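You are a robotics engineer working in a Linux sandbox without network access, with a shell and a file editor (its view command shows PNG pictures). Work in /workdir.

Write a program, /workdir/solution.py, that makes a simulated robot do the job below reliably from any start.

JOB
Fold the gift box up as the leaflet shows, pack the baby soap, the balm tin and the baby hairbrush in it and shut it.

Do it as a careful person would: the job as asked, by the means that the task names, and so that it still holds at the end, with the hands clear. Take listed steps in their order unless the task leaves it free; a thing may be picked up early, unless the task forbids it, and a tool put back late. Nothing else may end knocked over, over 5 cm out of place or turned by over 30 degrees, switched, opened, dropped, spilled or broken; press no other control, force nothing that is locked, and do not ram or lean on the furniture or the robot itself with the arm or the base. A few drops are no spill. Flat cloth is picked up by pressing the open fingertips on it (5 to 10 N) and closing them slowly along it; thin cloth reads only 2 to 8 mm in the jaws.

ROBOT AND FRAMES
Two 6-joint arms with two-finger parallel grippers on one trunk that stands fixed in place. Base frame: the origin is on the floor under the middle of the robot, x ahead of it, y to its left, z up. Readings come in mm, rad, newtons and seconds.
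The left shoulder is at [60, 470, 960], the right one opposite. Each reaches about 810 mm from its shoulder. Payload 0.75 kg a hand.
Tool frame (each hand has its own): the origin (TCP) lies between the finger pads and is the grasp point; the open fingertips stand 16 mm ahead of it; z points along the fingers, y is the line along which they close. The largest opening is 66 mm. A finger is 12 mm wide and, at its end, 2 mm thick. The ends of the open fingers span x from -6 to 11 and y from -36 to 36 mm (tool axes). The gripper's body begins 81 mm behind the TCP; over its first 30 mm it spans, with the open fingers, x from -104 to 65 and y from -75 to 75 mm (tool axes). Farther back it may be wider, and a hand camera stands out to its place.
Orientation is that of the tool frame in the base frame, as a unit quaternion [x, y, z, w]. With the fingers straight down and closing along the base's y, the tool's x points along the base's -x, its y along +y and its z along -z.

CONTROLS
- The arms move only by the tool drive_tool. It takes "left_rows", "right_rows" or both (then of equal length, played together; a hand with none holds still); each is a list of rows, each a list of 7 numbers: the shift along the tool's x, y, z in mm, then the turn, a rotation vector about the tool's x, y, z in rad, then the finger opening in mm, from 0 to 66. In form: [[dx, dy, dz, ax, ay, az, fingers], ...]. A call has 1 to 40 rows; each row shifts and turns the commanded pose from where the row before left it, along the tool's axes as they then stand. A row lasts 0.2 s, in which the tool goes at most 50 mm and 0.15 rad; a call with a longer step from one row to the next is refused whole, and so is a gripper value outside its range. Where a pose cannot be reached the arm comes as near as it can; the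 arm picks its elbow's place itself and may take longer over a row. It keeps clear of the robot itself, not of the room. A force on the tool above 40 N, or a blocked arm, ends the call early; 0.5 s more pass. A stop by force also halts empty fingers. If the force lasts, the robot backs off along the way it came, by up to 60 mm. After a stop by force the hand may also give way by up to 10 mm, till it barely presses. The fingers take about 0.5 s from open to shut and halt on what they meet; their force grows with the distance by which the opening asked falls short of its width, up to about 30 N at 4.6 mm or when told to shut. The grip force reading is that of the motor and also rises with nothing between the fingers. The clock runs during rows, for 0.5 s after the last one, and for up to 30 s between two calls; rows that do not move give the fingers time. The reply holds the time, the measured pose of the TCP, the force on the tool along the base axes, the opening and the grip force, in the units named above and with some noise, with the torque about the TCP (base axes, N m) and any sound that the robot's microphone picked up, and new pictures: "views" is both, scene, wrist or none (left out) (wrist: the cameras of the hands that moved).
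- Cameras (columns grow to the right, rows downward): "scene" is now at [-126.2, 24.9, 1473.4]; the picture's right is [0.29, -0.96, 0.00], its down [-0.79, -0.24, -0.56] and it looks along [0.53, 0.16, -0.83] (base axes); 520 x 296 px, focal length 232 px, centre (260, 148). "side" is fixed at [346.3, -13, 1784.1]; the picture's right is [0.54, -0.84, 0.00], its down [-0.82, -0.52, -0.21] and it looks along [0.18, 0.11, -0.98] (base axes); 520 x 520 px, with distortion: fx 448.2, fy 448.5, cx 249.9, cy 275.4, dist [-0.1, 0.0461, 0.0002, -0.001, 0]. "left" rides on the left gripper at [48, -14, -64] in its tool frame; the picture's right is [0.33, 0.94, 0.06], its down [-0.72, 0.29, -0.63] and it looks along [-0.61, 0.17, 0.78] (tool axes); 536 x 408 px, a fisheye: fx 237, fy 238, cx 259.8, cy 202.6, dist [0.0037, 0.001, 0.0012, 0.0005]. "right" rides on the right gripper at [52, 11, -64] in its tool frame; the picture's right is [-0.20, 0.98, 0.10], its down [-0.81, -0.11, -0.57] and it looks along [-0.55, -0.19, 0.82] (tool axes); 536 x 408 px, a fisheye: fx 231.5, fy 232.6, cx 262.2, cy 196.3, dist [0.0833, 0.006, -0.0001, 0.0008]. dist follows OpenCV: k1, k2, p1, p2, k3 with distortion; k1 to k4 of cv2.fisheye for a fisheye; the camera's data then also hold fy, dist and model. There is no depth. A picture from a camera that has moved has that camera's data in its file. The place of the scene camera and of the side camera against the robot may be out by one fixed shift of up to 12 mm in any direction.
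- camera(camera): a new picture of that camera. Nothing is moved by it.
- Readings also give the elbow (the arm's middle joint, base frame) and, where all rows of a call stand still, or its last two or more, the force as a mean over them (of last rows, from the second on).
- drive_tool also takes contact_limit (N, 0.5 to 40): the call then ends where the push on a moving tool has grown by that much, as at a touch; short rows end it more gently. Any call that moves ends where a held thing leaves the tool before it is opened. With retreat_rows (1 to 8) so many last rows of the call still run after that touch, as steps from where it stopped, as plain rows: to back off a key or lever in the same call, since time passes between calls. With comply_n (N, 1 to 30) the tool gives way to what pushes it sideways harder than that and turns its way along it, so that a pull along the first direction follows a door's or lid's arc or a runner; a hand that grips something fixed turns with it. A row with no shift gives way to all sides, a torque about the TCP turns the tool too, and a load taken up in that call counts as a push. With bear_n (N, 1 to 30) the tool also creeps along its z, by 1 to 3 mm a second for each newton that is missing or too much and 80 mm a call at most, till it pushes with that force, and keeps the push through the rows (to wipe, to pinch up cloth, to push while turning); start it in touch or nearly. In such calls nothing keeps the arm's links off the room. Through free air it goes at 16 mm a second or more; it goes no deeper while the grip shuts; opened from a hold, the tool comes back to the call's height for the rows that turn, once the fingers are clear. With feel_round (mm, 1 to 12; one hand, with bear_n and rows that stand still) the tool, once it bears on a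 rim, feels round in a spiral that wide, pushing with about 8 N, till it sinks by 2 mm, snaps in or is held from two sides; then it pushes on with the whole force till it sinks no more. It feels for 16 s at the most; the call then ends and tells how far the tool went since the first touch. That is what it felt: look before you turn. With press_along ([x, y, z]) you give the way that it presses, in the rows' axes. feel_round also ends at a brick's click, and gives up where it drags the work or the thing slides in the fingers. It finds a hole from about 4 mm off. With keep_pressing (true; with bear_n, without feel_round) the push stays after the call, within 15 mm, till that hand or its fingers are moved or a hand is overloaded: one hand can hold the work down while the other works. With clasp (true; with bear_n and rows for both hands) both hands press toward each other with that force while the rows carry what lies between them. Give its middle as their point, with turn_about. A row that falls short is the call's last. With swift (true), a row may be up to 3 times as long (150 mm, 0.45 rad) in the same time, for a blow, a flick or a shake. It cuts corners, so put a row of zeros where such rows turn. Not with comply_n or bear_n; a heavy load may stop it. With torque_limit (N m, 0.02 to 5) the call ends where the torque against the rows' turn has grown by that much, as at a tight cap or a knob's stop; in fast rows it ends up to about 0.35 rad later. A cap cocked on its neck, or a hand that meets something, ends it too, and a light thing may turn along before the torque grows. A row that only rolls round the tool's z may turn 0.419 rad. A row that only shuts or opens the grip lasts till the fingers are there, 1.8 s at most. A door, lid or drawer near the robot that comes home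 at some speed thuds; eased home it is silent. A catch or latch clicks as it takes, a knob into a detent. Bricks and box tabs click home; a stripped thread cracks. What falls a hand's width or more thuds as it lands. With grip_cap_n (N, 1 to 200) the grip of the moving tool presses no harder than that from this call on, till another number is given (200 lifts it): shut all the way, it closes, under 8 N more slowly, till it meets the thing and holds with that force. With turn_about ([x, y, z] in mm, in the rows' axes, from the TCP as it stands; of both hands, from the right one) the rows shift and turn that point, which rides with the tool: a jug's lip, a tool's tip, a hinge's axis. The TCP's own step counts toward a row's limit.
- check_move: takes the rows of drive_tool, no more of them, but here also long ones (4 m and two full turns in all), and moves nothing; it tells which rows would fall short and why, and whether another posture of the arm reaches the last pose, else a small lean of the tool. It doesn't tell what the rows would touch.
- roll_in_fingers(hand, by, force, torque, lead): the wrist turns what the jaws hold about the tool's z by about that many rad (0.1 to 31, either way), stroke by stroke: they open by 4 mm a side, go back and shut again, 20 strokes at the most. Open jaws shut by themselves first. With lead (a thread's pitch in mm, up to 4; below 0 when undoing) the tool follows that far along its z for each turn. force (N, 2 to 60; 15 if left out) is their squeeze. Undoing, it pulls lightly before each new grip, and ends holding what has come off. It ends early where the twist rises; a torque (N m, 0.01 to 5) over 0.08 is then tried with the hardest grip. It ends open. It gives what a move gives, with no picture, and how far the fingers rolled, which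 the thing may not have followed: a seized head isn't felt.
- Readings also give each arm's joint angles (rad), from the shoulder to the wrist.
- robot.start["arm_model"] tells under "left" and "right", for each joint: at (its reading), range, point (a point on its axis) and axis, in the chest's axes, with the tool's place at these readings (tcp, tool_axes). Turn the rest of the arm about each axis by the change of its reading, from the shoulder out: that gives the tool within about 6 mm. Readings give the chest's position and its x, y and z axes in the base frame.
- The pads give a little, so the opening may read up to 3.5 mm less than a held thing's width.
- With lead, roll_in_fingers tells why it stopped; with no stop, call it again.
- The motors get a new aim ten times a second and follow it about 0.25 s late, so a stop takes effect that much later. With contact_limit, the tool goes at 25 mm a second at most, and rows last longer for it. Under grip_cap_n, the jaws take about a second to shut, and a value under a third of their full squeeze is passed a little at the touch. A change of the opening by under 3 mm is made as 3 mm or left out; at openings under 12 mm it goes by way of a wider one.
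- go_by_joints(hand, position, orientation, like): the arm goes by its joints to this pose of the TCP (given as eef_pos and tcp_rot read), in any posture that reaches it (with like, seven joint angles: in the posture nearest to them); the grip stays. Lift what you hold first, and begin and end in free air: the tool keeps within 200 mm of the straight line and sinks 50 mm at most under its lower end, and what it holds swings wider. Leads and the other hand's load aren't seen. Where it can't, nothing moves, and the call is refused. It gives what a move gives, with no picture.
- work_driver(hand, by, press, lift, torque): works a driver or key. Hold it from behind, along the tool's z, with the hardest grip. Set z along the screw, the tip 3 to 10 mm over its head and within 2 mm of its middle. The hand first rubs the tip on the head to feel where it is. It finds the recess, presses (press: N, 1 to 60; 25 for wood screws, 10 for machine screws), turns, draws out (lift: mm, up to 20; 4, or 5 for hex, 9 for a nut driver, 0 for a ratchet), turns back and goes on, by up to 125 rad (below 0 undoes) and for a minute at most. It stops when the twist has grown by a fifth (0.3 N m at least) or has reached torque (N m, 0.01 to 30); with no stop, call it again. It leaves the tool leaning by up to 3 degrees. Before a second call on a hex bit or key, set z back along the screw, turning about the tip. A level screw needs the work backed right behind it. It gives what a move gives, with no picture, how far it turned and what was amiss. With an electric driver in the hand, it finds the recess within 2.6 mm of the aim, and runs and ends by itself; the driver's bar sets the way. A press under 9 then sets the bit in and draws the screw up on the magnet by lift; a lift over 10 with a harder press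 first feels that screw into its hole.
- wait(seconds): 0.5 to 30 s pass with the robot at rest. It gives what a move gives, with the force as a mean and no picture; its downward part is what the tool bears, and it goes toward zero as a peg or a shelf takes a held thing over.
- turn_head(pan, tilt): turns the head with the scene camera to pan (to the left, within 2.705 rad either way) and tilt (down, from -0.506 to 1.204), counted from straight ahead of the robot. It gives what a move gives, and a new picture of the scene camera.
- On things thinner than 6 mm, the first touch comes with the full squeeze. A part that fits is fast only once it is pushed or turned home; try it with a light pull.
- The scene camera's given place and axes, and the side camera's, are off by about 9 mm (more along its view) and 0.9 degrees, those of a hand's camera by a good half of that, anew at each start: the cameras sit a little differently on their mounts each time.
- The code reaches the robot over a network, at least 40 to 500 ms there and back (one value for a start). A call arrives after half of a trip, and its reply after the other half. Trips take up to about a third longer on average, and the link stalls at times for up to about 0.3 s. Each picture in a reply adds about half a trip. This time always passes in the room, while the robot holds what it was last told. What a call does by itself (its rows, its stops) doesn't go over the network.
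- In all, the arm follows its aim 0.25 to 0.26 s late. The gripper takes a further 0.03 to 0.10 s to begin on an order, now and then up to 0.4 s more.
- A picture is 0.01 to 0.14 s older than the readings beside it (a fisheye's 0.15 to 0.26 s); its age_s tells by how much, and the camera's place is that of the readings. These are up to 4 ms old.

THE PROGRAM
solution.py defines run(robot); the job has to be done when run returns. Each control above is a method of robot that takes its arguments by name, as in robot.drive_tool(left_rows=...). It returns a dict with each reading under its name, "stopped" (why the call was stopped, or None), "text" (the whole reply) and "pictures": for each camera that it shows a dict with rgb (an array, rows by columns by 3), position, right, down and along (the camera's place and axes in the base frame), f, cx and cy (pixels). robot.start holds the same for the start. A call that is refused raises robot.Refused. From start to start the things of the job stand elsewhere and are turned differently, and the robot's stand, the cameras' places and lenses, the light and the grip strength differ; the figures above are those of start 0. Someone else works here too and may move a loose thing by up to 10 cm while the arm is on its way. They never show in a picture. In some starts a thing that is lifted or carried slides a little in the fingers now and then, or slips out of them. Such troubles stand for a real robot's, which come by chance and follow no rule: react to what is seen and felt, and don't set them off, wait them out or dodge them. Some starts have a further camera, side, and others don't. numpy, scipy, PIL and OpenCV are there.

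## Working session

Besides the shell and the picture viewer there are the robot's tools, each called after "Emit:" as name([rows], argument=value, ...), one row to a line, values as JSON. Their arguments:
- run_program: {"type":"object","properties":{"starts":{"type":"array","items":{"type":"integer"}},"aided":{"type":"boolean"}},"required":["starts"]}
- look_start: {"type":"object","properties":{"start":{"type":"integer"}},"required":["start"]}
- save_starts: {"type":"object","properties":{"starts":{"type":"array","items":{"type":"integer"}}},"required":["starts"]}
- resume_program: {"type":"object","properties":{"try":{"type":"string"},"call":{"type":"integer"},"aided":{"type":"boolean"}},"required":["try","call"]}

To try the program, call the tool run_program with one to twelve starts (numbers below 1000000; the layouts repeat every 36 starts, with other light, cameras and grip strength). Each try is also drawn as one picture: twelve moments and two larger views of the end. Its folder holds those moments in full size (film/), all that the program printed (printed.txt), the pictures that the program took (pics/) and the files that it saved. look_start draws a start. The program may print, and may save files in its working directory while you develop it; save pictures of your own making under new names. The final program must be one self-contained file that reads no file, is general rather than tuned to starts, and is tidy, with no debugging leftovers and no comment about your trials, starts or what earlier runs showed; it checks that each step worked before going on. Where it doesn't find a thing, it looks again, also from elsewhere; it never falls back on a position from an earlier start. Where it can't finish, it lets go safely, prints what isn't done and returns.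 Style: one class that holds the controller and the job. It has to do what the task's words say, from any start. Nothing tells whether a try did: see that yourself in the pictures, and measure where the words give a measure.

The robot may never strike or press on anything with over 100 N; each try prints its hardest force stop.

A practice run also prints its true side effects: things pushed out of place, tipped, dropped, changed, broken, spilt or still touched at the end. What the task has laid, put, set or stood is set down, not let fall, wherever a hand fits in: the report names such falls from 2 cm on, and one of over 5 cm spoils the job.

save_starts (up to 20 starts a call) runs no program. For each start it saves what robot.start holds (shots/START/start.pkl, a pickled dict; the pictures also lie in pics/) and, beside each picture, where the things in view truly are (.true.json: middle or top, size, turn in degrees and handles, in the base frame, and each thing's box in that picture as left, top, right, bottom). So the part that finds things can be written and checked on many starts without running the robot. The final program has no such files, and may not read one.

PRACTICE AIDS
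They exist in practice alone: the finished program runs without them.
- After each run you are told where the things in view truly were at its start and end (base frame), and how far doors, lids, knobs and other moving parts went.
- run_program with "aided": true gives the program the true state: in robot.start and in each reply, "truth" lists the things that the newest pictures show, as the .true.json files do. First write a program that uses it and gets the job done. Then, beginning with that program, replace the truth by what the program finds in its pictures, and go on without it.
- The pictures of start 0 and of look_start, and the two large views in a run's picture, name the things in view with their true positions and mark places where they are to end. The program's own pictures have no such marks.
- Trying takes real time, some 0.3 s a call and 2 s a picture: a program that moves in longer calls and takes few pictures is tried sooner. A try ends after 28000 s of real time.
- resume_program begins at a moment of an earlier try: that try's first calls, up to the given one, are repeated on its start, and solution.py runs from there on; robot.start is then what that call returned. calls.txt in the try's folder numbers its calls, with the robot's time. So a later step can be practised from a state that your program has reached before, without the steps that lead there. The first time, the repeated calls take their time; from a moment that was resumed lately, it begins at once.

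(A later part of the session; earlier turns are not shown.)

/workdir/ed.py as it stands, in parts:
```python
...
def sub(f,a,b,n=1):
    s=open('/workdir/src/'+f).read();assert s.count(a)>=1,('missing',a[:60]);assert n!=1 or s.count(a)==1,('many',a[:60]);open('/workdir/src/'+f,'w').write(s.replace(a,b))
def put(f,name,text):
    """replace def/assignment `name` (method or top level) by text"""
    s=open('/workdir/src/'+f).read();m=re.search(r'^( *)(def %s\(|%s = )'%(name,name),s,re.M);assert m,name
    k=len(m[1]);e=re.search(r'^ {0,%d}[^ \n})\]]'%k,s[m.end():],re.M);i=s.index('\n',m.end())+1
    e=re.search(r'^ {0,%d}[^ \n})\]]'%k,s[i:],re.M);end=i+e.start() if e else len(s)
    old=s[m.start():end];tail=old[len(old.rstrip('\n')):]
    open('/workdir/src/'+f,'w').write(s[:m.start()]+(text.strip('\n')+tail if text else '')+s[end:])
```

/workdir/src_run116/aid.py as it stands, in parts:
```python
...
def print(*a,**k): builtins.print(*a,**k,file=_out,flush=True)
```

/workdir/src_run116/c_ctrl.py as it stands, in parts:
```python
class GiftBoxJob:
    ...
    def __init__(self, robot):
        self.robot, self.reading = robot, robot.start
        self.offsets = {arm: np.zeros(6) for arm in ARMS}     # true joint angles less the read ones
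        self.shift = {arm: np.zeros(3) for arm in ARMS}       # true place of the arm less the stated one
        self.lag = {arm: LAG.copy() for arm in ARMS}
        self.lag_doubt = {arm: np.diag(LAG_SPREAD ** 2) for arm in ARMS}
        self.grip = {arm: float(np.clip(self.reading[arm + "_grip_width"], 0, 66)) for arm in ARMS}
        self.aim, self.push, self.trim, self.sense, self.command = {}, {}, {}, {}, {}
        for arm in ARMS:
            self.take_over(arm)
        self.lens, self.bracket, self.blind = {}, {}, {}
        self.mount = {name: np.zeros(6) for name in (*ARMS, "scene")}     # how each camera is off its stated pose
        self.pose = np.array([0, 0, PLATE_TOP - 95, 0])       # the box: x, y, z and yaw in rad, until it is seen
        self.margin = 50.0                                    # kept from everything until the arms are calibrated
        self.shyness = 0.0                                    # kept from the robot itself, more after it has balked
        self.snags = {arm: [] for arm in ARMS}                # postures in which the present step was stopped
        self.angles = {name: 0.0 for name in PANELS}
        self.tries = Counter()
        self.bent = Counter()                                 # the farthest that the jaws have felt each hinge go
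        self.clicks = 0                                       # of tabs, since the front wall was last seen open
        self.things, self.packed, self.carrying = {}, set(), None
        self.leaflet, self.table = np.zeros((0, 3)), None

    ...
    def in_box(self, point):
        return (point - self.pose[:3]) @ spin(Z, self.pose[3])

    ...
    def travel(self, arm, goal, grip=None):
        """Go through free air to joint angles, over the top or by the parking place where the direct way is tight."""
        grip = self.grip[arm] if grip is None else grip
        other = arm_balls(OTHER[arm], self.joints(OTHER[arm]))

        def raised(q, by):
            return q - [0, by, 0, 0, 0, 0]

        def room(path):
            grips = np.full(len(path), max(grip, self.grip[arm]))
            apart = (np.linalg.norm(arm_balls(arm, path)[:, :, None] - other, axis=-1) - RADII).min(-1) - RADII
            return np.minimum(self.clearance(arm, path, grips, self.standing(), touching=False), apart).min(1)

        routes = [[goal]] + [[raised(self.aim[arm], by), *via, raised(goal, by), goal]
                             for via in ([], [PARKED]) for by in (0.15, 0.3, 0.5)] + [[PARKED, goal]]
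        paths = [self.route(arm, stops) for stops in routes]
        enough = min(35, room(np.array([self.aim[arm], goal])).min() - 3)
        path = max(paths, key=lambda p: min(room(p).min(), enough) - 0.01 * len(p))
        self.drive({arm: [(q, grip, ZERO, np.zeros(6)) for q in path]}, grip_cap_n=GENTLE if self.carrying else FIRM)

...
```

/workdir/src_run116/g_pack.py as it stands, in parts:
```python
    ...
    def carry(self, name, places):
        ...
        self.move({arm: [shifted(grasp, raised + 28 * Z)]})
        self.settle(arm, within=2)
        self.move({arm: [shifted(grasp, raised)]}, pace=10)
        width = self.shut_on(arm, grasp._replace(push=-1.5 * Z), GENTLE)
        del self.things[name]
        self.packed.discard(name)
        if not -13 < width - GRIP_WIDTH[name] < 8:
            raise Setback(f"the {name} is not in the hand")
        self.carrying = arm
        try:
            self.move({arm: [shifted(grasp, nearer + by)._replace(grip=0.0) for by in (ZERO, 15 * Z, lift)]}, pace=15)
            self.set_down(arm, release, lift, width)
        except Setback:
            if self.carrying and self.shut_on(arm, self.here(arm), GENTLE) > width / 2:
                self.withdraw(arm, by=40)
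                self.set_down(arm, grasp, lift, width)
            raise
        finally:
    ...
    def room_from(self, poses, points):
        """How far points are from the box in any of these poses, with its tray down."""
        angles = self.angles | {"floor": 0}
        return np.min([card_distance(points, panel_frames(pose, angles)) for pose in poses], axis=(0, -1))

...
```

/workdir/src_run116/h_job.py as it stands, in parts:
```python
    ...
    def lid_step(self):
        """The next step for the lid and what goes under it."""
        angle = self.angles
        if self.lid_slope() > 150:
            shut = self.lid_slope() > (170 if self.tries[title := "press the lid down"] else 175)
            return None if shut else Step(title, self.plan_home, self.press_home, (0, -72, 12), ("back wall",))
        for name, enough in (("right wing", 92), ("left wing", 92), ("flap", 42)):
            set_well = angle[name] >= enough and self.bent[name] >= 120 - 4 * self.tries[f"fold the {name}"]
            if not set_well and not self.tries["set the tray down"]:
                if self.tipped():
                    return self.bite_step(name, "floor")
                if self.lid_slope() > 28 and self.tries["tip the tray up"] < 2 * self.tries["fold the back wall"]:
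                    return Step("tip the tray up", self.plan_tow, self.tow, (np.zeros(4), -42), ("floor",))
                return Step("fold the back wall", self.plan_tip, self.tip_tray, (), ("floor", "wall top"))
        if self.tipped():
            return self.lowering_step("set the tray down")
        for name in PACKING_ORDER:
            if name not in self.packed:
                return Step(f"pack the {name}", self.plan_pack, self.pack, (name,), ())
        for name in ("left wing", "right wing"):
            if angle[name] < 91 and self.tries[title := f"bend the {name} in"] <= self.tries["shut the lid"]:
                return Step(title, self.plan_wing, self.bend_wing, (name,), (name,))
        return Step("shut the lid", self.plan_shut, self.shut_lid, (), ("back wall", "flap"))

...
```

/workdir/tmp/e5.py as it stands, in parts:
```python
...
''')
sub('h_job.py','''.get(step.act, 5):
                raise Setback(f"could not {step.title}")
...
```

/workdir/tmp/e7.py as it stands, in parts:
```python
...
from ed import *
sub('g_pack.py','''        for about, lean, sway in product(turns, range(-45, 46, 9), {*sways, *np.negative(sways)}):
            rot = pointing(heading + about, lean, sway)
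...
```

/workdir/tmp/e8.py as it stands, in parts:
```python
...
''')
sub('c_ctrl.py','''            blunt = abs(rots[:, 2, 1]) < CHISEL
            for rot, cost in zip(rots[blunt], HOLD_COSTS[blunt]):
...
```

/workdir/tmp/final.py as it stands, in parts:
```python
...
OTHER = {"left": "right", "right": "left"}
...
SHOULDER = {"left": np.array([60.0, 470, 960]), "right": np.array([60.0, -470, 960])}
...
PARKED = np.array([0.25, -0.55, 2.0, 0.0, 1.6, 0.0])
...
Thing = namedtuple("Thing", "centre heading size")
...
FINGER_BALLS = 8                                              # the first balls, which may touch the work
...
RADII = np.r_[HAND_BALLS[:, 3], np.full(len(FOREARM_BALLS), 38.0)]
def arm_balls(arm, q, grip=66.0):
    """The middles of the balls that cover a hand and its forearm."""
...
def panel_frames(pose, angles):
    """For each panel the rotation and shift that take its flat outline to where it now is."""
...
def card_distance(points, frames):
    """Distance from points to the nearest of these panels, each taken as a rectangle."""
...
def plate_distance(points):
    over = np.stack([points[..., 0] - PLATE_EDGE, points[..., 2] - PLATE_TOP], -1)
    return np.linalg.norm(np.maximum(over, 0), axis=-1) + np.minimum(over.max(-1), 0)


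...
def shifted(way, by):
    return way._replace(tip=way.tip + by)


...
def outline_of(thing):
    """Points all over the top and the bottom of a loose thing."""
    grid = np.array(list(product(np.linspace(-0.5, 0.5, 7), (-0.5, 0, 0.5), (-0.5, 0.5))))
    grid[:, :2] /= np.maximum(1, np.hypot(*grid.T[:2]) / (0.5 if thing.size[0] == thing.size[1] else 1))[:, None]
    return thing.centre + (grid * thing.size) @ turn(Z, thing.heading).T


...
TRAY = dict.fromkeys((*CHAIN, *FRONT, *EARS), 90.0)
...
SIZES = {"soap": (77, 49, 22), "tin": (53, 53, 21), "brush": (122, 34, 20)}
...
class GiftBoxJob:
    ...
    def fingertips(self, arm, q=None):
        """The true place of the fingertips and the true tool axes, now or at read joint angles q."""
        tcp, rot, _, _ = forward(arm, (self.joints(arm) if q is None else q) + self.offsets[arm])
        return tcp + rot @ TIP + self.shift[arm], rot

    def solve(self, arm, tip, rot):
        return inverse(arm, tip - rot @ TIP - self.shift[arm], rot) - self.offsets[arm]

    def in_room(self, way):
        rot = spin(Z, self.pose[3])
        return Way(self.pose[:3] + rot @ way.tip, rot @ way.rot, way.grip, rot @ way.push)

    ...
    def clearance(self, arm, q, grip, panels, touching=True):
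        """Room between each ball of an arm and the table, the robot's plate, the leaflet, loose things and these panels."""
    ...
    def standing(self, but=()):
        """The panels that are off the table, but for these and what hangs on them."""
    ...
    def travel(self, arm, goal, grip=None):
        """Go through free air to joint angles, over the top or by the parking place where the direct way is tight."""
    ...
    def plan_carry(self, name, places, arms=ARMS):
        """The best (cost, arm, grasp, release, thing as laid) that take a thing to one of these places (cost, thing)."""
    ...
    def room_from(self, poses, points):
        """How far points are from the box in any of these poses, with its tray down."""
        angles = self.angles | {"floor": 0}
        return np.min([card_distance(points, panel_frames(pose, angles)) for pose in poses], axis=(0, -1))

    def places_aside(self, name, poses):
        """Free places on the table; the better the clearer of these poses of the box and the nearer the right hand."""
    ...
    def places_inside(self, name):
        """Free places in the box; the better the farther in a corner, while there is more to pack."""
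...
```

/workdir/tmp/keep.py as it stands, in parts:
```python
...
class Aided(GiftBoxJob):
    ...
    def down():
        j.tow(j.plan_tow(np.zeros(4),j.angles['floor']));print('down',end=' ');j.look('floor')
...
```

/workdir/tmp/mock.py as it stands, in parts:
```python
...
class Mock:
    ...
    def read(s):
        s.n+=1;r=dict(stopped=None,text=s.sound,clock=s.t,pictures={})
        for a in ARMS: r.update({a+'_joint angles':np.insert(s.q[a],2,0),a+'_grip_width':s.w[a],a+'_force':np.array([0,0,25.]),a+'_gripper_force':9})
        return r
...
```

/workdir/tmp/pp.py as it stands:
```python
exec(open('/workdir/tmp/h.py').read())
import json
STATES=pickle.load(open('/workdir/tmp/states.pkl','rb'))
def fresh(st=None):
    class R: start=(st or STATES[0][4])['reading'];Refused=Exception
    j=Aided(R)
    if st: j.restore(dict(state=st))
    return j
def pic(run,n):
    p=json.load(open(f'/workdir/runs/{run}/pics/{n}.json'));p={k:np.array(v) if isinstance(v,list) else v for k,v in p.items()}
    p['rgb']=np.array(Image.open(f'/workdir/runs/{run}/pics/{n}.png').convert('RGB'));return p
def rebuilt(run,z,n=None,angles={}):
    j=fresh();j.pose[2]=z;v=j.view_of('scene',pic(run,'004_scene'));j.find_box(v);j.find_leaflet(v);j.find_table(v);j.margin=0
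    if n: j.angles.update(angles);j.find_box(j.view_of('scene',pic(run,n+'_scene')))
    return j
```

View /workdir/tmp/mo.png

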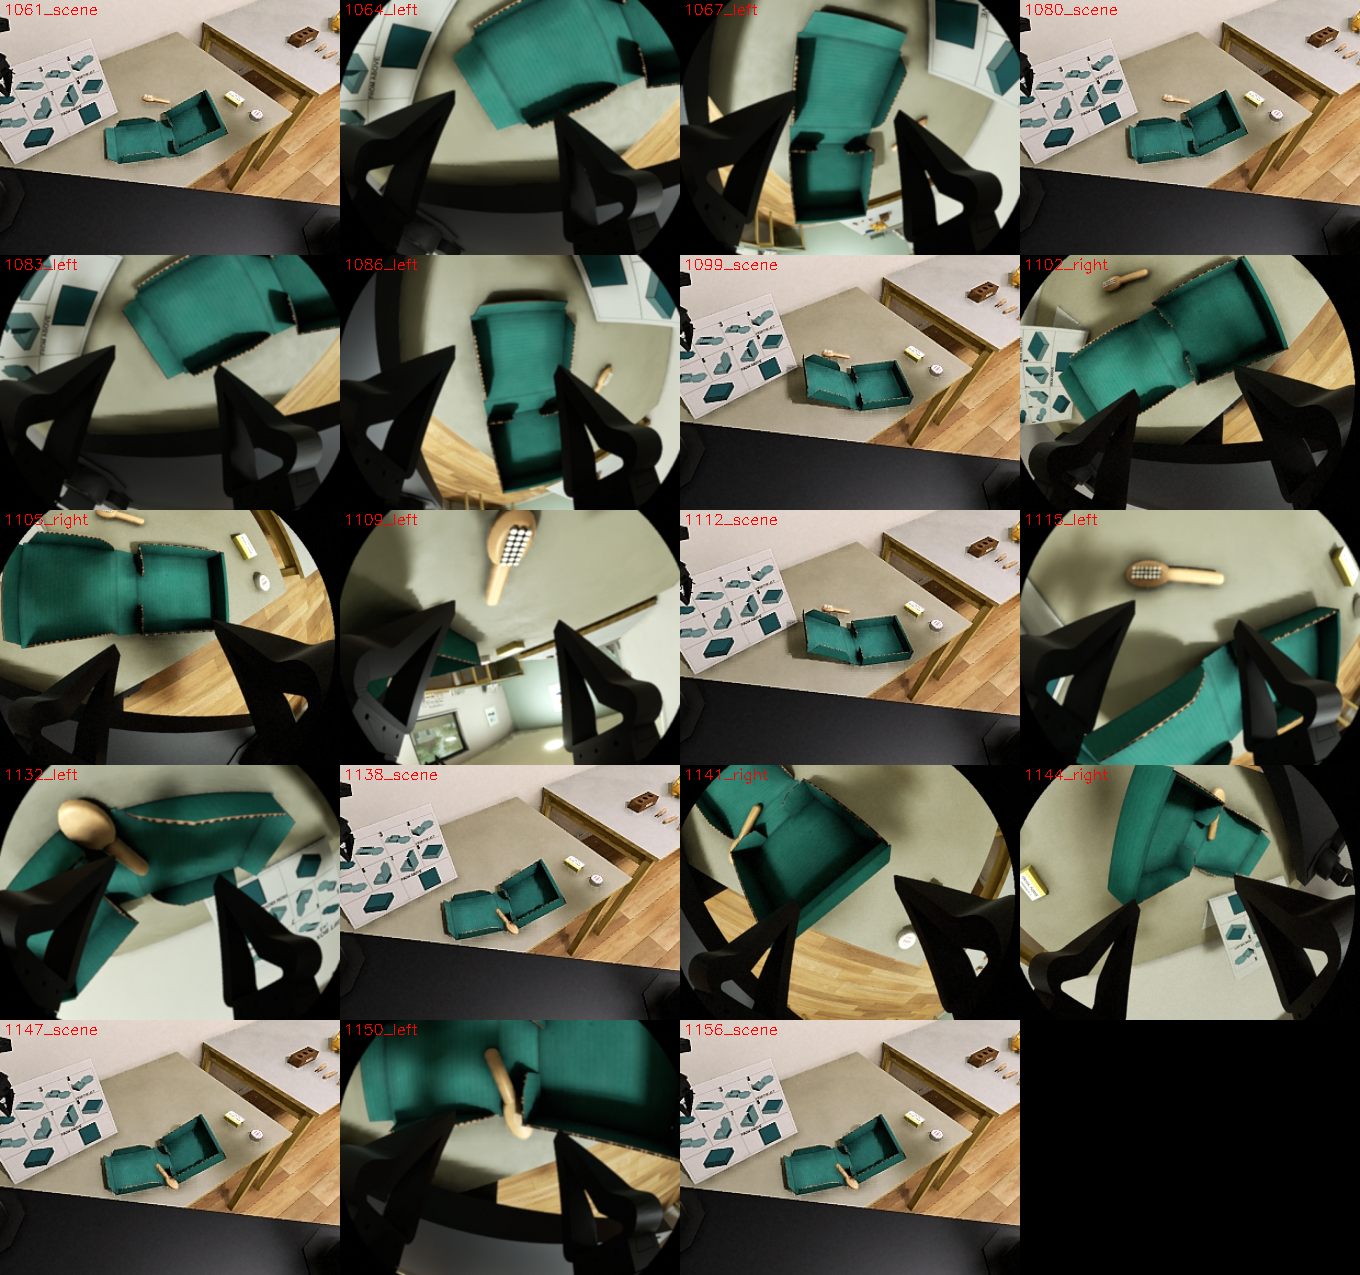

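```bash
cd /workdir; export OMP_NUM_THREADS=1; sh mk2.sh x.py; sed -n 95,290p src/a_geom.py; cat tmp/mock.py | head -60
```

```text
def rotvec(matrix):
    return Rotation.from_matrix(matrix).as_rotvec()


def bearing(v):
    return np.degrees(np.arctan2(v[1], v[0]))


def pointing(heading, lean=0.0, sway=0.0, roll=0.0):
    """Fingers down, with their ends leant toward a heading and swayed to its left, rolled about themselves."""
    return turn(Z, heading) @ turn(Y, -lean) @ turn(X, sway) @ turn(Z, roll) @ np.diag([-1.0, 1, -1])


def forward(arm, q):
    """TCP, tool axes, joint places and joint axes for joint angles q of shape (..., 6)."""
    m, q = MIRROR[arm], np.moveaxis(q, -1, 0)
    waist = spin(Z, m * q[0])
    elbow = SHOULDER[arm] + (waist @ spin(Y, q[1] + CRANK))[..., 2] * UPPER_ARM
    fore = waist @ spin(Y, q[1] + q[2]) @ spin(Z, m * q[3])
    wrist = elbow + fore[..., 2] * FOREARM
    rot = fore @ spin(Y, q[4]) @ spin(Z, m * q[5])
    shoulder = np.broadcast_to(SHOULDER[arm], wrist.shape)
    places = np.stack([shoulder, shoulder, elbow, wrist, wrist, wrist], -2)
    axes = np.stack([m * waist[..., 2], waist[..., 1], waist[..., 1],
                     m * fore[..., 2], fore[..., 1], m * rot[..., 2]], -2)
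    return wrist + rot[..., 2] * HAND, rot, places, axes


def inverse(arm, tcp, rot):
    """Joint angles, elbow up and wrist bent down; a pose out of reach gives a straight elbow."""
    m, d = MIRROR[arm], tcp - rot[..., 2] * HAND - SHOULDER[arm]
    span = np.linalg.norm(d, axis=-1)
    waist, slope = np.arctan2(d[..., 1], d[..., 0]), np.arccos(d[..., 2] / span)
    upper = slope - np.arccos(np.clip((UPPER_ARM ** 2 + span ** 2 - FOREARM ** 2) / (2 * UPPER_ARM * span), -1, 1))
    fore = slope + np.arccos(np.clip((FOREARM ** 2 + span ** 2 - UPPER_ARM ** 2) / (2 * FOREARM * span), -1, 1))
    w = np.swapaxes(spin(Z, waist) @ spin(Y, fore), -1, -2) @ rot
    return np.stack([m * waist, upper - CRANK, fore - upper + CRANK, m * np.arctan2(w[..., 1, 2], w[..., 0, 2]),
                     np.arccos(np.clip(w[..., 2, 2], -1, 1)), m * np.arctan2(w[..., 2, 1], -w[..., 2, 0])], -1)


def lag_terms(arm, q, sense):
    """How the joints' lag depends on an error in the commanded pose, on sag, on friction and on a local rest."""
    tcp, _, places, axes = forward(arm, q)
    jacobian = np.hstack([np.cross(axes, WORK_PLACE - places), axes]).T
    masses = np.array([0.3 * places[1] + 0.7 * places[2], (places[2] + places[3]) / 2, (places[3] + tcp) / 2])
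    moments = -np.cross(axes[:, None], masses - places[:, None])[..., 2] / 1000
    weight = (moments * [[0, 0, 0], [1, 1, 1], [0, 1, 1], [0, 0, 1], [0, 0, 1], [0, 0, 0]]).sum(1)
    return np.hstack([np.linalg.inv(jacobian), np.diag(weight), np.diag(sense), np.eye(6)])


def hand_balls():
    """Balls that cover a hand: x, y, z, radius, and the share of the opening by which y grows."""
    balls = [(3.5 - 0.07 * d, s * (0.8 + 0.2 * d), 16 - d, 3.5 + 0.27 * d, s / 2)
             for d in (8, 20, 36, 56, 80) for s in (-1, 1)]
    balls += [(-7, s * 20, -92, 27, s / 2) for s in (-1, 1)]
    balls += [(-7, y, -100, 30, 0) for y in (-36, 0, 36)]
    balls += [(-82, 0, -104, 31, 0), (-50, 0, -112, 22, 0), (52, 0, -74, 27, 0),
              (0, 0, -135, 38, 0), (0, 0, -190, 38, 0)]
    return np.array(balls)


HAND_BALLS = hand_balls()
FINGER_BALLS = 8                                              # the first balls, which may touch the work
FOREARM_BALLS = np.linspace(0.15, 1, 6)[:, None]
RADII = np.r_[HAND_BALLS[:, 3], np.full(len(FOREARM_BALLS), 38.0)]


def arm_balls(arm, q, grip=66.0):
    """The middles of the balls that cover a hand and its forearm."""
    tcp, rot, places, _ = forward(arm, q)
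    local = HAND_BALLS[:, :3] + np.asarray(grip)[..., None, None] * HAND_BALLS[:, 4:] * Y
    elbow, wrist = places[..., 2:3, :], places[..., 3:4, :]
    hand = tcp[..., None, :] + local @ np.swapaxes(rot, -1, -2)
    return np.concatenate([hand, wrist + FOREARM_BALLS * (elbow - wrist)], -2)


def panel_frames(pose, angles):
    """For each panel the rotation and shift that take its flat outline to where it now is."""
    frames, table = {}, (spin(Z, pose[3]), np.array(pose[:3], float))
    for name, panel in PANELS.items():
        rot, shift = frames.get(panel.parent, table)
        fold = turn(panel.axis, angles.get(name, 0.0))
        frames[name] = (rot @ fold, shift + rot @ (panel.hinge - fold @ panel.hinge))
    return frames


def card_distance(points, frames):
    """Distance from points to the nearest of these panels, each taken as a rectangle."""
    nearest = np.full(points.shape[:-1], np.inf)
    for name, (rot, shift) in frames.items():
        outline = np.pad(PANELS[name].outline, ((0, 0), (0, 1)))
        local = (points - shift) @ rot
        nearest = np.minimum(nearest, np.linalg.norm(local - np.clip(local, outline.min(0), outline.max(0)), axis=-1))
    return nearest


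def plate_distance(points):
    over = np.stack([points[..., 0] - PLATE_EDGE, points[..., 2] - PLATE_TOP], -1)
    return np.linalg.norm(np.maximum(over, 0), axis=-1) + np.minimum(over.max(-1), 0)


class Setback(Exception):
    """A step did not go as planned."""


def shifted(way, by):
    return way._replace(tip=way.tip + by)


def drawn_back(way):
    """Where an open hand has a good view of what it is to take."""
    return shifted(way, 25 * Z - 42 * way.rot[:, 2])._replace(grip=66.0)


def overhang(rot):
    """How far the lowest corner of a fingertip lies below the middle of its inner edge."""
    return 4.85 * abs(rot[2, 0]) + 1.56 * abs(rot[2, 1])


def finger_section(rot, up, height):
    """The corners of the shut fingers' section at this height over their tip, from the tip."""
    corners = np.array(list(product((-4.85, 4.85), (-1.56, 1.56), (0,)))) @ rot.T
    edges = np.array(list(product((-0.349, 0.209), (-0.416, 0.416), (-1,)))) @ rot.T
    return corners + edges * np.maximum((height - corners @ up) / np.maximum(edges @ up, 0.1), 0)[:, None]


def outline_of(thing):
    """Points all over the top and the bottom of a loose thing."""
    grid = np.array(list(product(np.linspace(-0.5, 0.5, 7), (-0.5, 0, 0.5), (-0.5, 0.5))))
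    grid[:, :2] /= np.maximum(1, np.hypot(*grid.T[:2]) / (0.5 if thing.size[0] == thing.size[1] else 1))[:, None]
    return thing.centre + (grid * thing.size) @ turn(Z, thing.heading).T


def distance_to(thing, points):
    """Distance from points to a loose thing, seen from above."""
    radius = thing.size[0] / 2 * (thing.size[0] == thing.size[1])
    beyond = abs((points - thing.centre) @ turn(Z, thing.heading)) - thing.size / 2 + radius
    return np.linalg.norm(np.maximum(beyond[..., :2], 0), axis=-1) - radius


def crowding(room):
    """The cost of having only so much room."""
    return np.where(room > 3, (np.maximum(30 - room, 0) / 8) ** 2, np.inf)


def digging(rot):
    """The cost of pressing down with fingertips that meet the card like a chisel, and may stick in it."""
    return 12 * (abs(rot[..., 2, 1]) > 0.6)


HOLD_POSTURES = np.array(list(product((0, 15, 27, 36, 44, 52), (-30, -15, 0, 15, 30), range(-135, 136, 45)))).T
HOLD_TURNS = pointing(0, *HOLD_POSTURES)
HOLD_COSTS = (HOLD_POSTURES[0] / 35) ** 2 + (HOLD_POSTURES[1] / 30) ** 2 + (HOLD_POSTURES[2] / 150) ** 2
ANY_POSTURES = np.array([(heading, lean, 0, roll) for lean in (0, 15, 27, 36, 44) for roll in range(0, 360, 45)
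                         for heading in range(0, 360, 30 if lean else 360)]).T
ANY_TURNS, ANY_COSTS = pointing(*ANY_POSTURES), (ANY_POSTURES[1] / 25) ** 2
BALANCE = 65.0                                                # y of the flat box's centre of mass
# Where each hand may press to slide the flat box: panel and y, best first.
STROKE_SPOTS = {"right": (("inner wall", -170), ("front wall", -116), ("floor", -30), ("floor", 40)),
                "left": (("lid", 280), ("lid", 220))}

# Panels that are folded while their neighbour lies flat: middle of the crease, way out, width, places along the edge,
# and how far they have to be bent to stay as they should when they spring back.
Fold = namedtuple("Fold", "middle out width places overbend")
FLAT_FOLDS = {
    "left side": Fold(-86.5 * X, -X, 49, [-50, -25, 0, 25, 50], 167),
    "right side": Fold(86.5 * X, X, 49, [-50, -25, 0, 25, 50], 167),
    "inner wall": Fold(-147.5 * Y, -Y, 46.1, [-12, 0, 12], 147),
    "left wing": Fold(-82 * X + 243 * Y, -X, 40.8, [-30, 0, 30], 172),
    "right wing": Fold(82 * X + 243 * Y, X, 40.8, [-30, 0, 30], 172),
    "flap": Fold(313.8 * Y, Y, 42.2, [-30, 0, 30], 100),
}
EARS = {f"{hand} side": (f"{hand} front ear", f"{hand} back ear") for hand in ("right", "left")}
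FREE_FLOOR = np.array([[0, 8], [68, 68]])                     # middle and half size
FRONT = ("front wall", "left front ear", "right front ear")
# Where the finished walls can be pinched: x, y, the heading of the jaws, and how far the hand may sway.
WALL_GRASPS = [(x, -88.2, 90, 40) for x in (-30, 0, 30)] + [(x, y, 0, 30) for x in (-86.5, 86.5) for y in (-25, 10)]
BITE_TILT, RELEASE_TILT, BITE_PRESS = 35.0, 42.0, 25.0
# The leading fingertip's way down the inner wall, from the front crease: y, z, lean, opening, push along y and z.
TUCK_PATH = [(4, 66, 30, 44, 6, -3), (12, 64, 30, 44, 7, -6), (19, 58, 30, 44, 4, -7), (26, 49, 28, 44, 2, -6),
             (33, 38, 20, 39, 0, -4), (36, 25, 10, 39, 0, -3), (33, 14, 2, 35, 0, -3), (30, 4, -3, 32, 0, -3),
             (29, 3, -3, 30, 0, -1)]
# How far from its edge the lid is pushed, by its slope. Once its crease has given, only a low push takes the back
# wall along.
HIGH_PUSH = (110, 142, 157, 160), (25, 120, 120, 114)
LOW_PUSH = (85, 90, 142, 157, 160), (25, 150, 150, 120, 114)
Jaws = namedtuple("Jaws", "crease out rot")


def astride(jaws, heel, tilt, opening):
    """The way that has one finger on the card, so far out from a crease, and the other raised by a tilt."""
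    raised = turn(np.cross(jaws.out, Z), tilt)
    rot = raised @ jaws.rot
    return Way(jaws.crease + heel * jaws.out + (CARD / 2 + overhang(rot)) * Z + opening / 2 * raised @ jaws.out,
               rot, opening)
__name__='x';exec(open('/workdir/tmp/t1.py').read())
import sys
class Mock:
    class Refused(Exception): pass
    sound=''
    def __init__(s,st):
        _,j,sc,T,_=[x for x in scenes() if x[0]==st][0];j.find_table(sc);j.find_leaflet(sc)
        s.table,s.leaflet,s.pose,s.angles=j.table,j.leaflet,j.pose.copy(),dict(j.angles)
        s.things={n:Thing(np.array(T[NAMES[n]]['centre']),T[NAMES[n]]['yaw'],np.array(SIZES[n])) for n in SIZES if NAMES[n] in T}
        d=pickle.load(open('/workdir/shots/0/start.pkl','rb'));s.q={a:np.delete(d[a+'_joint angles'],2) for a in ARMS};s.w={a:66. for a in ARMS};s.held={};s.n=0;s.t=0
        s.cam={n:dict(d['pictures'][n]) for n in (*ARMS,'scene')};s.br={};s.head=(.3,.98)
        for a in ARMS:
            p,R=forward(a,s.q[a])[:2];s.br[a]=((s.cam[a]['position']-p)@R,R.T@camera_axes(s.cam[a]))
        s.cmd={a:forward(a,s.q[a]+lag_terms(a,s.q[a],np.zeros(6))@LAG)[:2] for a in ARMS};s.start=s.read();s.start["pictures"]=s.cam
    def read(s):
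        s.n+=1;r=dict(stopped=None,text=s.sound,clock=s.t,pictures={})
        for a in ARMS: r.update({a+'_joint angles':np.insert(s.q[a],2,0),a+'_grip_width':s.w[a],a+'_force':np.array([0,0,25.]),a+'_gripper_force':9})
        return r
    def wait(s,seconds): s.t+=seconds;return s.read()
    def turn_head(s,pan,tilt): s.head=pan,tilt;return s.read()
    def drive_tool(s,**k):
        for a in ARMS:
            for row in k.get(a+'_rows',[]):
                p,R=s.cmd[a];s.cmd[a]=p+R@row[:3],R@Rotation.from_rotvec(row[3:6]).as_matrix()
            if a+'_rows' in k:
                q=inverse(a,*s.cmd[a]);s.q[a]=q-lag_terms(a,q,np.zeros(6))@LAG;s.w[a]=row[6];p,R=forward(a,s.q[a])[:2];p=p+R@TIP
                if a in s.held:
                    n,c,h=s.held[a];s.things[n]=s.things[n]._replace(centre=p+R@c,heading=bearing(R@h))
                    if row[6]>GRIP_WIDTH[n]: del s.held[a]
                for n,t in s.things.items():
                    if row[6]<1 and np.linalg.norm(t.centre-p)<22: s.held[a]=n,(t.centre-p)@R,turn(Z,t.heading)[:,0]@R;s.w[a]=GRIP_WIDTH[n]-3
        s.t+=.7+.2*max(len(k.get(a+'_rows',[])) for a in ARMS);return s.read()
    def camera(s,camera):
        c=dict(s.cam[camera])
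        if camera in ARMS:
            p,R=forward(camera,s.q[camera])[:2];pl,ax=p+R@s.br[camera][0],R@s.br[camera][1]
        else: pl,ax=np.array([-115,11,1480.]),spin(Z,s.head[0])@spin(Y,s.head[1])@np.c_[-Y,-Z,X]
        c.update(position=pl,right=ax[:,0],down=ax[:,1],along=ax[:,2]);im=np.zeros_like(c['rgb']);im[:]=(160,155,150)
        im[draw_card(c,pl,ax,edge_ends(s.pose,s.angles))[0]>0]=(20,75,70)
        def poly(P,col): cv2.fillConvexPoly(im,cv2.convexHull(np.int32(16*to_pixels(c,(P-pl)@ax))),[float(x) for x in col],shift=4)
        a=np.linspace(0,6.28,40)
        for n,t in s.things.items():
            for pw,x,y,z,l,w,li,pk,ye,_ in LOOKS[n][2:]:
                P=np.c_[x+l*np.sign(np.cos(a))*abs(np.cos(a))**(2/pw),y+w*np.sign(np.sin(a))*abs(np.sin(a))**(2/pw),0*a+z-t.size[2]/2]@turn(Z,t.heading).T+t.centre
                if ((P-pl)@ax)[:,2].min()>0: poly(P,np.array([175,170,165])*np.exp(li+np.array([pk/2+ye/3,-pk/2+ye/3,-2*ye/3]))-15)
        if camera in ARMS:
            for sd in (1,-1): poly(np.array([(x+sl*b,sd*(s.w[camera]/2+y+fl*b),16-b) for (x,sl),(y,fl),b in product(((-1.3,-.349),(8.4,.209)),((0,.08),(1.56,.416)),(0,50))])@R.T+p,(15,15,15))
        c['rgb']=im;s.n+=1
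        T=[dict(name='gift box',centre=s.pose[:3].copy(),yaw=np.degrees(s.pose[3]))]+[dict(name='gift box '+n,now=a) for n,a in s.angles.items() if n!='floor']+[dict(name=NAMES[n],centre=t.centre,yaw=t.heading) for n,t in s.things.items()]
        return dict(stopped=None,text='',pictures={camera:c},truth=T)
class Dry(Aided):
    cheat=False
    def __init__(s,m): super().__init__(m);Dry.m=m
    def mark(s,tag): pass
    def state(s): return None
    def snap(s,n):
        v=super().snap(n);s.robot.log[-1]=dict(r={});return v
    def find_table(s,v): s.table=s.m.table
    def find_leaflet(s,v): s.leaflet=s.m.leaflet
    def plan_slide(s,gap):
```

```bash
cd /workdir; export OMP_NUM_THREADS=1; cat > tmp/c1.py <<'E'
exec(open('/workdir/tmp/pp.py').read())
run='116_start329'
A=TRAY|{'left back ear':90,'right back ear':90,'back wall':37.,'left wing':95.,'right wing':95.,'flap':63.}
j=rebuilt(run,736,'1112',A);print(j.pose)
j.things={'soap':Thing(np.array([648,-288,745.]),-134,np.array(SIZES['soap'])),'tin':Thing(np.array([564,-366,745.]),0,np.array(SIZES['tin'])),'brush':Thing(np.array([603,46,744.]),82,np.array(SIZES['brush']))}
print('room',j.room_from([j.pose],outline_of(j.things['brush'])))
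aside=j.places_aside('brush',[j.pose])
for places in (aside,j.places_inside('brush')+[(c+60,l) for c,l in aside]):
    cost,arm,grasp,release,laid=j.plan_carry('brush',places);print(cost,arm,laid.centre,laid.heading,j.in_room(grasp).rot[:,2])
    th=j.things.pop('brush')
    a,b=(j.in_room(shifted(w,72*Z)) for w in (grasp,release));g=j.in_room(grasp)
    load=(outline_of(th)-g.tip)@g.rot
    j.aim[arm]=j.solve(arm,a.tip,a.rot);j.grip[arm]=0;j.carrying=arm;j.load=load
    j.reading=dict(j.reading);j.reading[OTHER[arm]+'_joint angles']=np.insert(PARKED,2,0)
    got=[];j.drive=lambda steps,**k:got.append(steps)
    j.travel(arm,j.solve(arm,b.tip,b.rot),0.)
    for q,*_ in got[0][arm]:
        tip,rot=j.fingertips(arm,q);P=tip+load@rot.T
        print(tip.round(),round(j.clearance(arm,q,0,j.standing(),False).min()),round(card_distance(P,panel_frames(j.pose,j.angles)).min()),end=' | ')
    print();j.things['brush']=th
print(pic(run,'1115_left')['position'],pic(run,'1132_left')['position'])
E
python tmp/c1.py
```

```text
[ 458.5  -130.83  736.      0.32]
room 63.83826561219742
46.8097230127361 left [310.  10. 745.] 180 [ 0.34 -0.59 -0.73]
[606.  33. 849.] 46 88 | [610.  31. 884.] 65 116 | [613.  29. 919.] 85 135 | [592.  16. 910.] 80 113 | [571.   5. 901.] 67 91 | [551.  -4. 893.] 50 67 | [532. -11. 885.] 37 45 | [513. -16. 878.] 30 29 | [495. -20. 871.] 31 21 | [478. -23. 865.] 40 13 | [462. -24. 860.] 53 25 | [447. -25. 856.] 57 41 | [433. -24. 853.] 57 42 | [420. -23. 851.] 45 40 | [408. -22. 850.] 37 32 | [396. -20. 850.] 34 20 | [386. -18. 852.] 36 12 | [376. -16. 854.] 41 7 | [366. -13. 858.] 36 5 | [358. -12. 863.] 33 9 | [349. -10. 869.] 32 10 | [340.  -8. 876.] 34 15 | [332.  -7. 884.] 38 20 | [323.  -6. 894.] 45 28 | [322.  -2. 867.] 24 7 | [321.   3. 841.] 9 1 | [319.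   9. 815.] 7 1 | 
342.33784020230826 left [310.  10. 745.] 135 [ 0.37 -0.38 -0.85]
[607.  34. 848.] 62 88 | [611.  31. 883.] 84 116 | [613.  29. 918.] 99 135 | [580.  14. 910.] 70 100 | [548.   2. 902.] 53 62 | [515.  -7. 896.] 52 34 | [484. -14. 892.] 63 28 | [453. -18. 888.] 61 38 | [424. -19. 887.] 50 55 | [396. -19. 886.] 41 27 | [369. -18. 887.] 46 10 | [344. -15. 890.] 48 4 | [320. -11. 893.] 47 21 | [319.  -7. 867.] 26 8 | [318.  -2. 840.] 12 2 | [316.   4. 814.] 10 1 | 
[564.5  40.8 937.7] [230.6 -31.6 853.9]
```

```bash
cd /workdir; export OMP_NUM_THREADS=1; cat src/aid.py; cat > tmp/c2.py <<'E'
exec(open('/workdir/tmp/pp.py').read())
print(STATES[0][:4],len(STATES),Counter(s[2] for s in STATES))
for s in STATES:
    if s[2]=='pack the brush':
        j=fresh(s[4]);print(s[0],s[1],j.pose.round(1),{n:int(np.linalg.norm((t.centre-SHOULDER['right'])[:2])) for n,t in j.things.items()})
E
python tmp/c2.py | cut -c1-600
```

```text
import pickle, time, copy, builtins, glob
np.set_printoptions(precision=2, suppress=True, linewidth=200)
class Logged:
    def __init__(s, robot): s.robot=robot; s.start=robot.start; s.Refused=robot.Refused; s.log=[dict(tag='start',r=robot.start)]; s.base=0
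    def __getattr__(s, name):
        def call(**k):
            r=getattr(s.robot,name)(**k); s.log.append(dict(tag=name,r=r))
            if name=='drive_tool':
                if r['stopped']: print('   !',s.base+len(s.log)-1,r['stopped'][11:].replace('the force on the tool passed its limit at ','').split(';')[0].split('(the')[0])
                for l in r['text'].split('\n'):
                    if 'reach' in l or 'heard' in l: print('   !',s.base+len(s.log)-1,l[:160])
            return r
        return call
def tname(n): return n[9:].replace('lid wing','wing').replace('lid flap','flap')
def short(n): return ''.join(w[0] for w in n.split()) if ' ' in n else n
I=lambda a,f='%.0f':','.join(f%x for x in a)
NAMES=dict(soap='baby soap',tin='balm tin',brush='baby hairbrush')
class Aided(GiftBoxJob):
    verbose=False;cheat=False
    def __init__(s, robot, resume=None):
        super().__init__(Logged(robot));s.T={}
        if resume:
            L=pickle.load(open(glob.glob(f'/workdir/runs/{resume[0]}*')[0]+'/log.pkl','rb'))
            s.restore([e for e in L if e.get('call')==resume[1]][-1]);s.robot.base=resume[1]
            for e in L: s.lens.update({n:{k:v for k,v in p.items() if k!='rgb'} for n,p in e['r'].get('pictures',{}).items()})
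    def restore(s,e):
        s.__dict__.update(copy.deepcopy(e['state']));s.bent=e['state'].get('bent',Counter());s.cost=[0];s.things={k:Thing(*t) for k,t in s.things.items()}
    def n(s): return s.robot.base+len(s.robot.log)-1
    def state(s): return {**copy.deepcopy({k:v for k,v in s.__dict__.items() if k not in('robot','things','blind','verbose','cheat','loud','last_step')}),'blind':dict(s.blind),'things':{k:tuple(t) for k,t in s.things.items()}}
    def mark(s, tag): s.robot.log[-1].update(mark=tag,call=s.n(),state=s.state())
    def snap(s,name):
        v=super().snap(name)
        if name=='scene': s.T={}
        s.T.update({t['name']:t for t in s.robot.log[-1]['r'].get('truth') or []});return v
    def move(s,ways,*a,**k):
        super().move(ways,*a,**k)
        if s.verbose:
            T={}
            for c in [*ways,'scene']: T.update({t['name']:t for t in s.robot.camera(camera=c).get('truth') or []})
            R=spin(Z,s.pose[3])
            print('  ',s.n(),*[f"{a[0]}:({I(s.tip_in_box(a))}) m({I(s.miss(a))}) F({I(np.array(s.reading[a+'_force'])@R)}) w{s.opening(a):.0f}" for a in ways],*[f"{short(tname(n))}={t['now']:.0f}" for n,t in sorted(T.items()) if 'now' in t and abs(t['now']-s.angles[tname(n)])>3])
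    def calibrate(s,*a):
        super().calibrate(*a);b=s.T.get('gift box',{'centre':s.pose[:3]})
        print(s.n(),'cal',I(s.pose*[1,1,1,57.3]),'err',I(s.pose[:3]-b['centre']),*[I(np.degrees(s.offsets[a]),'%.1f')+' '+I(s.shift[a]) for a in ARMS],'cpu %.0f'%time.process_time());s.mark('cal')
    def look(s,*a): s.was=s.pose.copy();return super().look(*a)
    def measure(s,views,poses,moved):
        s.robot.log[-1].update(before=s.state(),moved=moved,views=[(v.name,v.picture,v.joints) for v in views]);p=s.was;A=dict(s.angles)
        super().measure(views,poses,moved);T={tname(n):t['now'] for n,t in s.T.items() if 'now' in t}
        if s.angles['floor']>5 and 'back wall' in T: T['floor']=T.pop('back wall')
        print(s.n(),'look',*(['d('+I((s.pose-p)*[1,1,1,57.3])+')'] if abs((s.pose-p)*[1,1,1,150]).max()>3 else []),*[f"{short(n)}={a:.0f}"+(f"/{T[n]:.0f}" if abs(T.get(n,a)-a)>1.5 else '') for n,a in s.angles.items() if abs(T.get(n,a)-a)>3 or abs(a-A[n])>3 or n in moved[:1]])
        if s.cheat: s.angles.update(T)
        s.mark('look')
    def spot(s,view,name,*a):
        s.robot.log[-1].setdefault('spots',[]).append((s.state(),(view.name,view.picture,view.joints),name,a));ok=super().spot(view,name,*a);t=s.things.get(name);T=s.T.get(NAMES[name]);b=s.T.get('gift box')
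        print(s.n(),'see',name,t and I([*t.centre[:2],t.heading]),'%.2f'%s.last,t and T and b and 'err '+I([*(s.in_box(t.centre)-(np.array(T['centre'])-b['centre'])@spin(Z,s.pose[3]))[:2],(t.heading-T['yaw']+180)%360-180][:2+(name!='tin')]) or '');return ok
    def adopt(s,name,found,*a):
        s.last=max([0]+[f[0] for f in found]);b=s.things.get(name);super().adopt(name,found,*a)
        if b and np.linalg.norm(s.things[name].centre-b.centre)>25: print(s.n(),'head sees',name,'moved to',I(s.things[name].centre[:2]),'%.2f'%s.last)
    def carry(s,name,places):
        super().carry(name,places);t=s.things[name];print(s.n(),'laid',name,I([*t.centre[:2],t.heading]));s.mark('laid')
    def plan_slide(s,gap):
        r=super().plan_slide(gap);print(s.n(),'slide from',I(s.pose*[1,1,1,57.3]),'gap',I(gap*[1,1,1,57.3]),*[a[0]+'('+I(w[1].tip[:2])+')%.0f'%np.linalg.norm(w[-1].tip-w[1].tip) for a,w in r.items()]);s.mark('slide');return r
    def plan_tow(s,gap,sink):
        r=super().plan_tow(gap,sink);sink or print(s.n(),'tow from',I(s.pose*[1,1,1,57.3]),'gap',I(gap*[1,1,1,57.3]),'%.0f'%r[0],r[1]);return r
    def do(s,step):
        p=step.plan
        def plan(*a):
            r=p(*a);s.cost=r[:2];return r
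        if s.last_step and s.tries[s.last_step[0]]>s.last_step[1]: raise SystemError('halt')
        s.verbose=any(w in step.title for w in s.loud)
        try: super().do(step._replace(plan=plan))
        finally: s.verbose=False;print(s.n(),step.title.replace('fold the ',''),'%.0f'%s.cost[0],*s.cost[1:],end=': ')
    cost=[0];loud=();last_step=None
    def save(s): print('end',s.n(),'cpu %.0f'%time.process_time());pickle.dump(s.robot.log,open('log.pkl','wb'))
_out=open('out.txt','w')
def print(*a,**k): builtins.print(*a,**k,file=_out,flush=True)
('107_start216', 35, 'cal', 'right side') 1813 Counter({'look': 1457, 'laid': 205, 'slide': 88, 'cal': 63})
```

```bash
cd /workdir; export OMP_NUM_THREADS=1; cat > tmp/e1.py <<'E'
import sys;sys.path.insert(0,'/workdir')
from ed import *
put('c_ctrl.py','clearance','''
    def room_round(self, points, panels):
        """How far points are from the leaflet and the loose things, from the table, and from these panels."""
        loose = self.things.values() if self.packed < set(SIZES) else ()
        clutter, frames = np.vstack([self.leaflet, *map(outline_of, loose)]), panel_frames(self.pose, self.angles)
        return np.array([cKDTree(clutter).query(points, distance_upper_bound=90 + self.margin)[0],
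                         points[..., 2] - self.pose[2], card_distance(points, {name: frames[name] for name in panels})])

    def clearance(self, arm, q, grip, panels, touching=True):
        """Room between each ball of an arm and the table, the robot's plate, the leaflet, loose things and these panels."""
        balls = arm_balls(arm, q + self.offsets[arm], grip) + self.shift[arm]
        as_robot_sees = arm_balls(arm, q) - [self.shyness, 0, self.shyness + 12]      # open, and pressing down
        plate = np.minimum(plate_distance(balls), plate_distance(as_robot_sees)) - RADII
        clutter, table, card = self.room_round(balls, panels) - RADII
        if touching:
            table[..., :FINGER_BALLS] += 30
            card[..., :FINGER_BALLS] = 3 * card[..., :FINGER_BALLS] + 6
        return np.min([plate, clutter, table, card], 0) - self.margin
''')
sub('c_ctrl.py','''            return np.minimum(self.clearance(arm, path, grips, self.standing(), touching=False), apart).min(1)
''','''            rooms = [np.minimum(self.clearance(arm, path, grips, self.standing(), touching=False), apart).min()]
            if self.carrying == arm:
                tips, rots = self.fingertips(arm, path)
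                rooms.append(self.room_round(tips[:, None] + self.load @ rots.swapaxes(1, 2), self.standing()).min())
            return np.array(rooms)
''')
sub('c_ctrl.py','''        enough = min(35, room(np.array([self.aim[arm], goal])).min() - 3)
        path = max(paths, key=lambda p: min(room(p).min(), enough) - 0.01 * len(p))
''','''        enough = np.minimum(35, room(np.array([self.aim[arm], goal])) - 3)
        path = max(paths, key=lambda p: np.minimum(room(p), enough).sum() - 0.01 * len(p))
''')
sub('c_ctrl.py','''        self.things, self.packed, self.carrying = {}, set(), None
''','''        self.things, self.packed = {}, set()
        self.carrying, self.load = None, None                 # the hand that holds a thing, and its outline in that hand
''')
sub('g_pack.py','''        self.carrying = arm
''','''        self.carrying, self.load = arm, (self.in_box(outline_of(laid)) - release.tip) @ release.rot
''')
sub('g_pack.py','''        """How far points are from the box in any of these poses, with its tray down."""
        angles = self.angles | {"floor": 0}
''','''        """How far points are from the box in any of these poses, with both its tray and its lid on the table."""
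        angles = self.angles | {"floor": 0, "back wall": 0}
''')
sub('h_job.py','''self.plan_pack, self.pack, (name,), ())''','''self.plan_pack, self.pack, (name,), ("floor",))''')
E
python tmp/e1.py; sh mk2.sh x.py; cat > tmp/c2.py <<'E'
exec(open('/workdir/tmp/pp.py').read())
seen=set()
for s in STATES:
    if s[3]=='pack the brush' and s[0] not in seen:
        seen.add(s[0]);j=fresh(s[4]);d={n:int(np.linalg.norm((t.centre-SHOULDER['right'])[:2])) for n,t in j.things.items()}
        if max(d.values())>600: print(s[0],int(s[0][9:])%36,s[1],j.pose.round(1),d,[j.things[n].centre[:2].round() for n in d if d[n]>600])
E
python tmp/c2.py | cut -c1-600; grep -c "pack the" runs/1{07,08,13,15}*/out.txt | grep -v ":3"
```

```text
107_start221 5 1027 [476.8 -44.3 735.4   0.5] {'tin': 507, 'soap': 609, 'brush': 664} [array([ 658., -350.]), array([ 678., -226.])]
107_start237 21 1007 [414.9  20.5 738.8   0.1] {'soap': 390, 'tin': 488, 'brush': 610} [array([ 626., -242.])]
108_start224 8 1085 [417.   23.6 738.7  -0. ] {'tin': 324, 'soap': 420, 'brush': 602} [array([ 614., -234.])]
108_start231 15 1080 [409.8  34.5 739.8   0.1] {'tin': 302, 'soap': 396, 'brush': 633} [array([ 630., -194.])]
108_start241 25 1092 [422.4  10.6 742.3   0. ] {'brush': 411, 'soap': 545, 'tin': 664} [array([ 694., -270.])]
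108_start247 31 1130 [412.8  39.5 733.2   0.1] {'soap': 365, 'tin': 462, 'brush': 639} [array([ 658., -242.])]
108_start248 32 1034 [411.3  14.8 739.8   0. ] {'brush': 617, 'soap': 340, 'tin': 440} [array([ 630., -232.])]
runs/107_start220/out.txt:5
runs/107_start221/out.txt:4
runs/107_start228/out.txt:4
runs/107_start233/out.txt:4
runs/107_start239/out.txt:6
runs/108_start231/out.txt:5
runs/108_start241/out.txt:4
runs/108_start251/out.txt:1
runs/113_start255/out.txt:4
runs/113_start279/out.txt:0
runs/115_start296/out.txt:0
```

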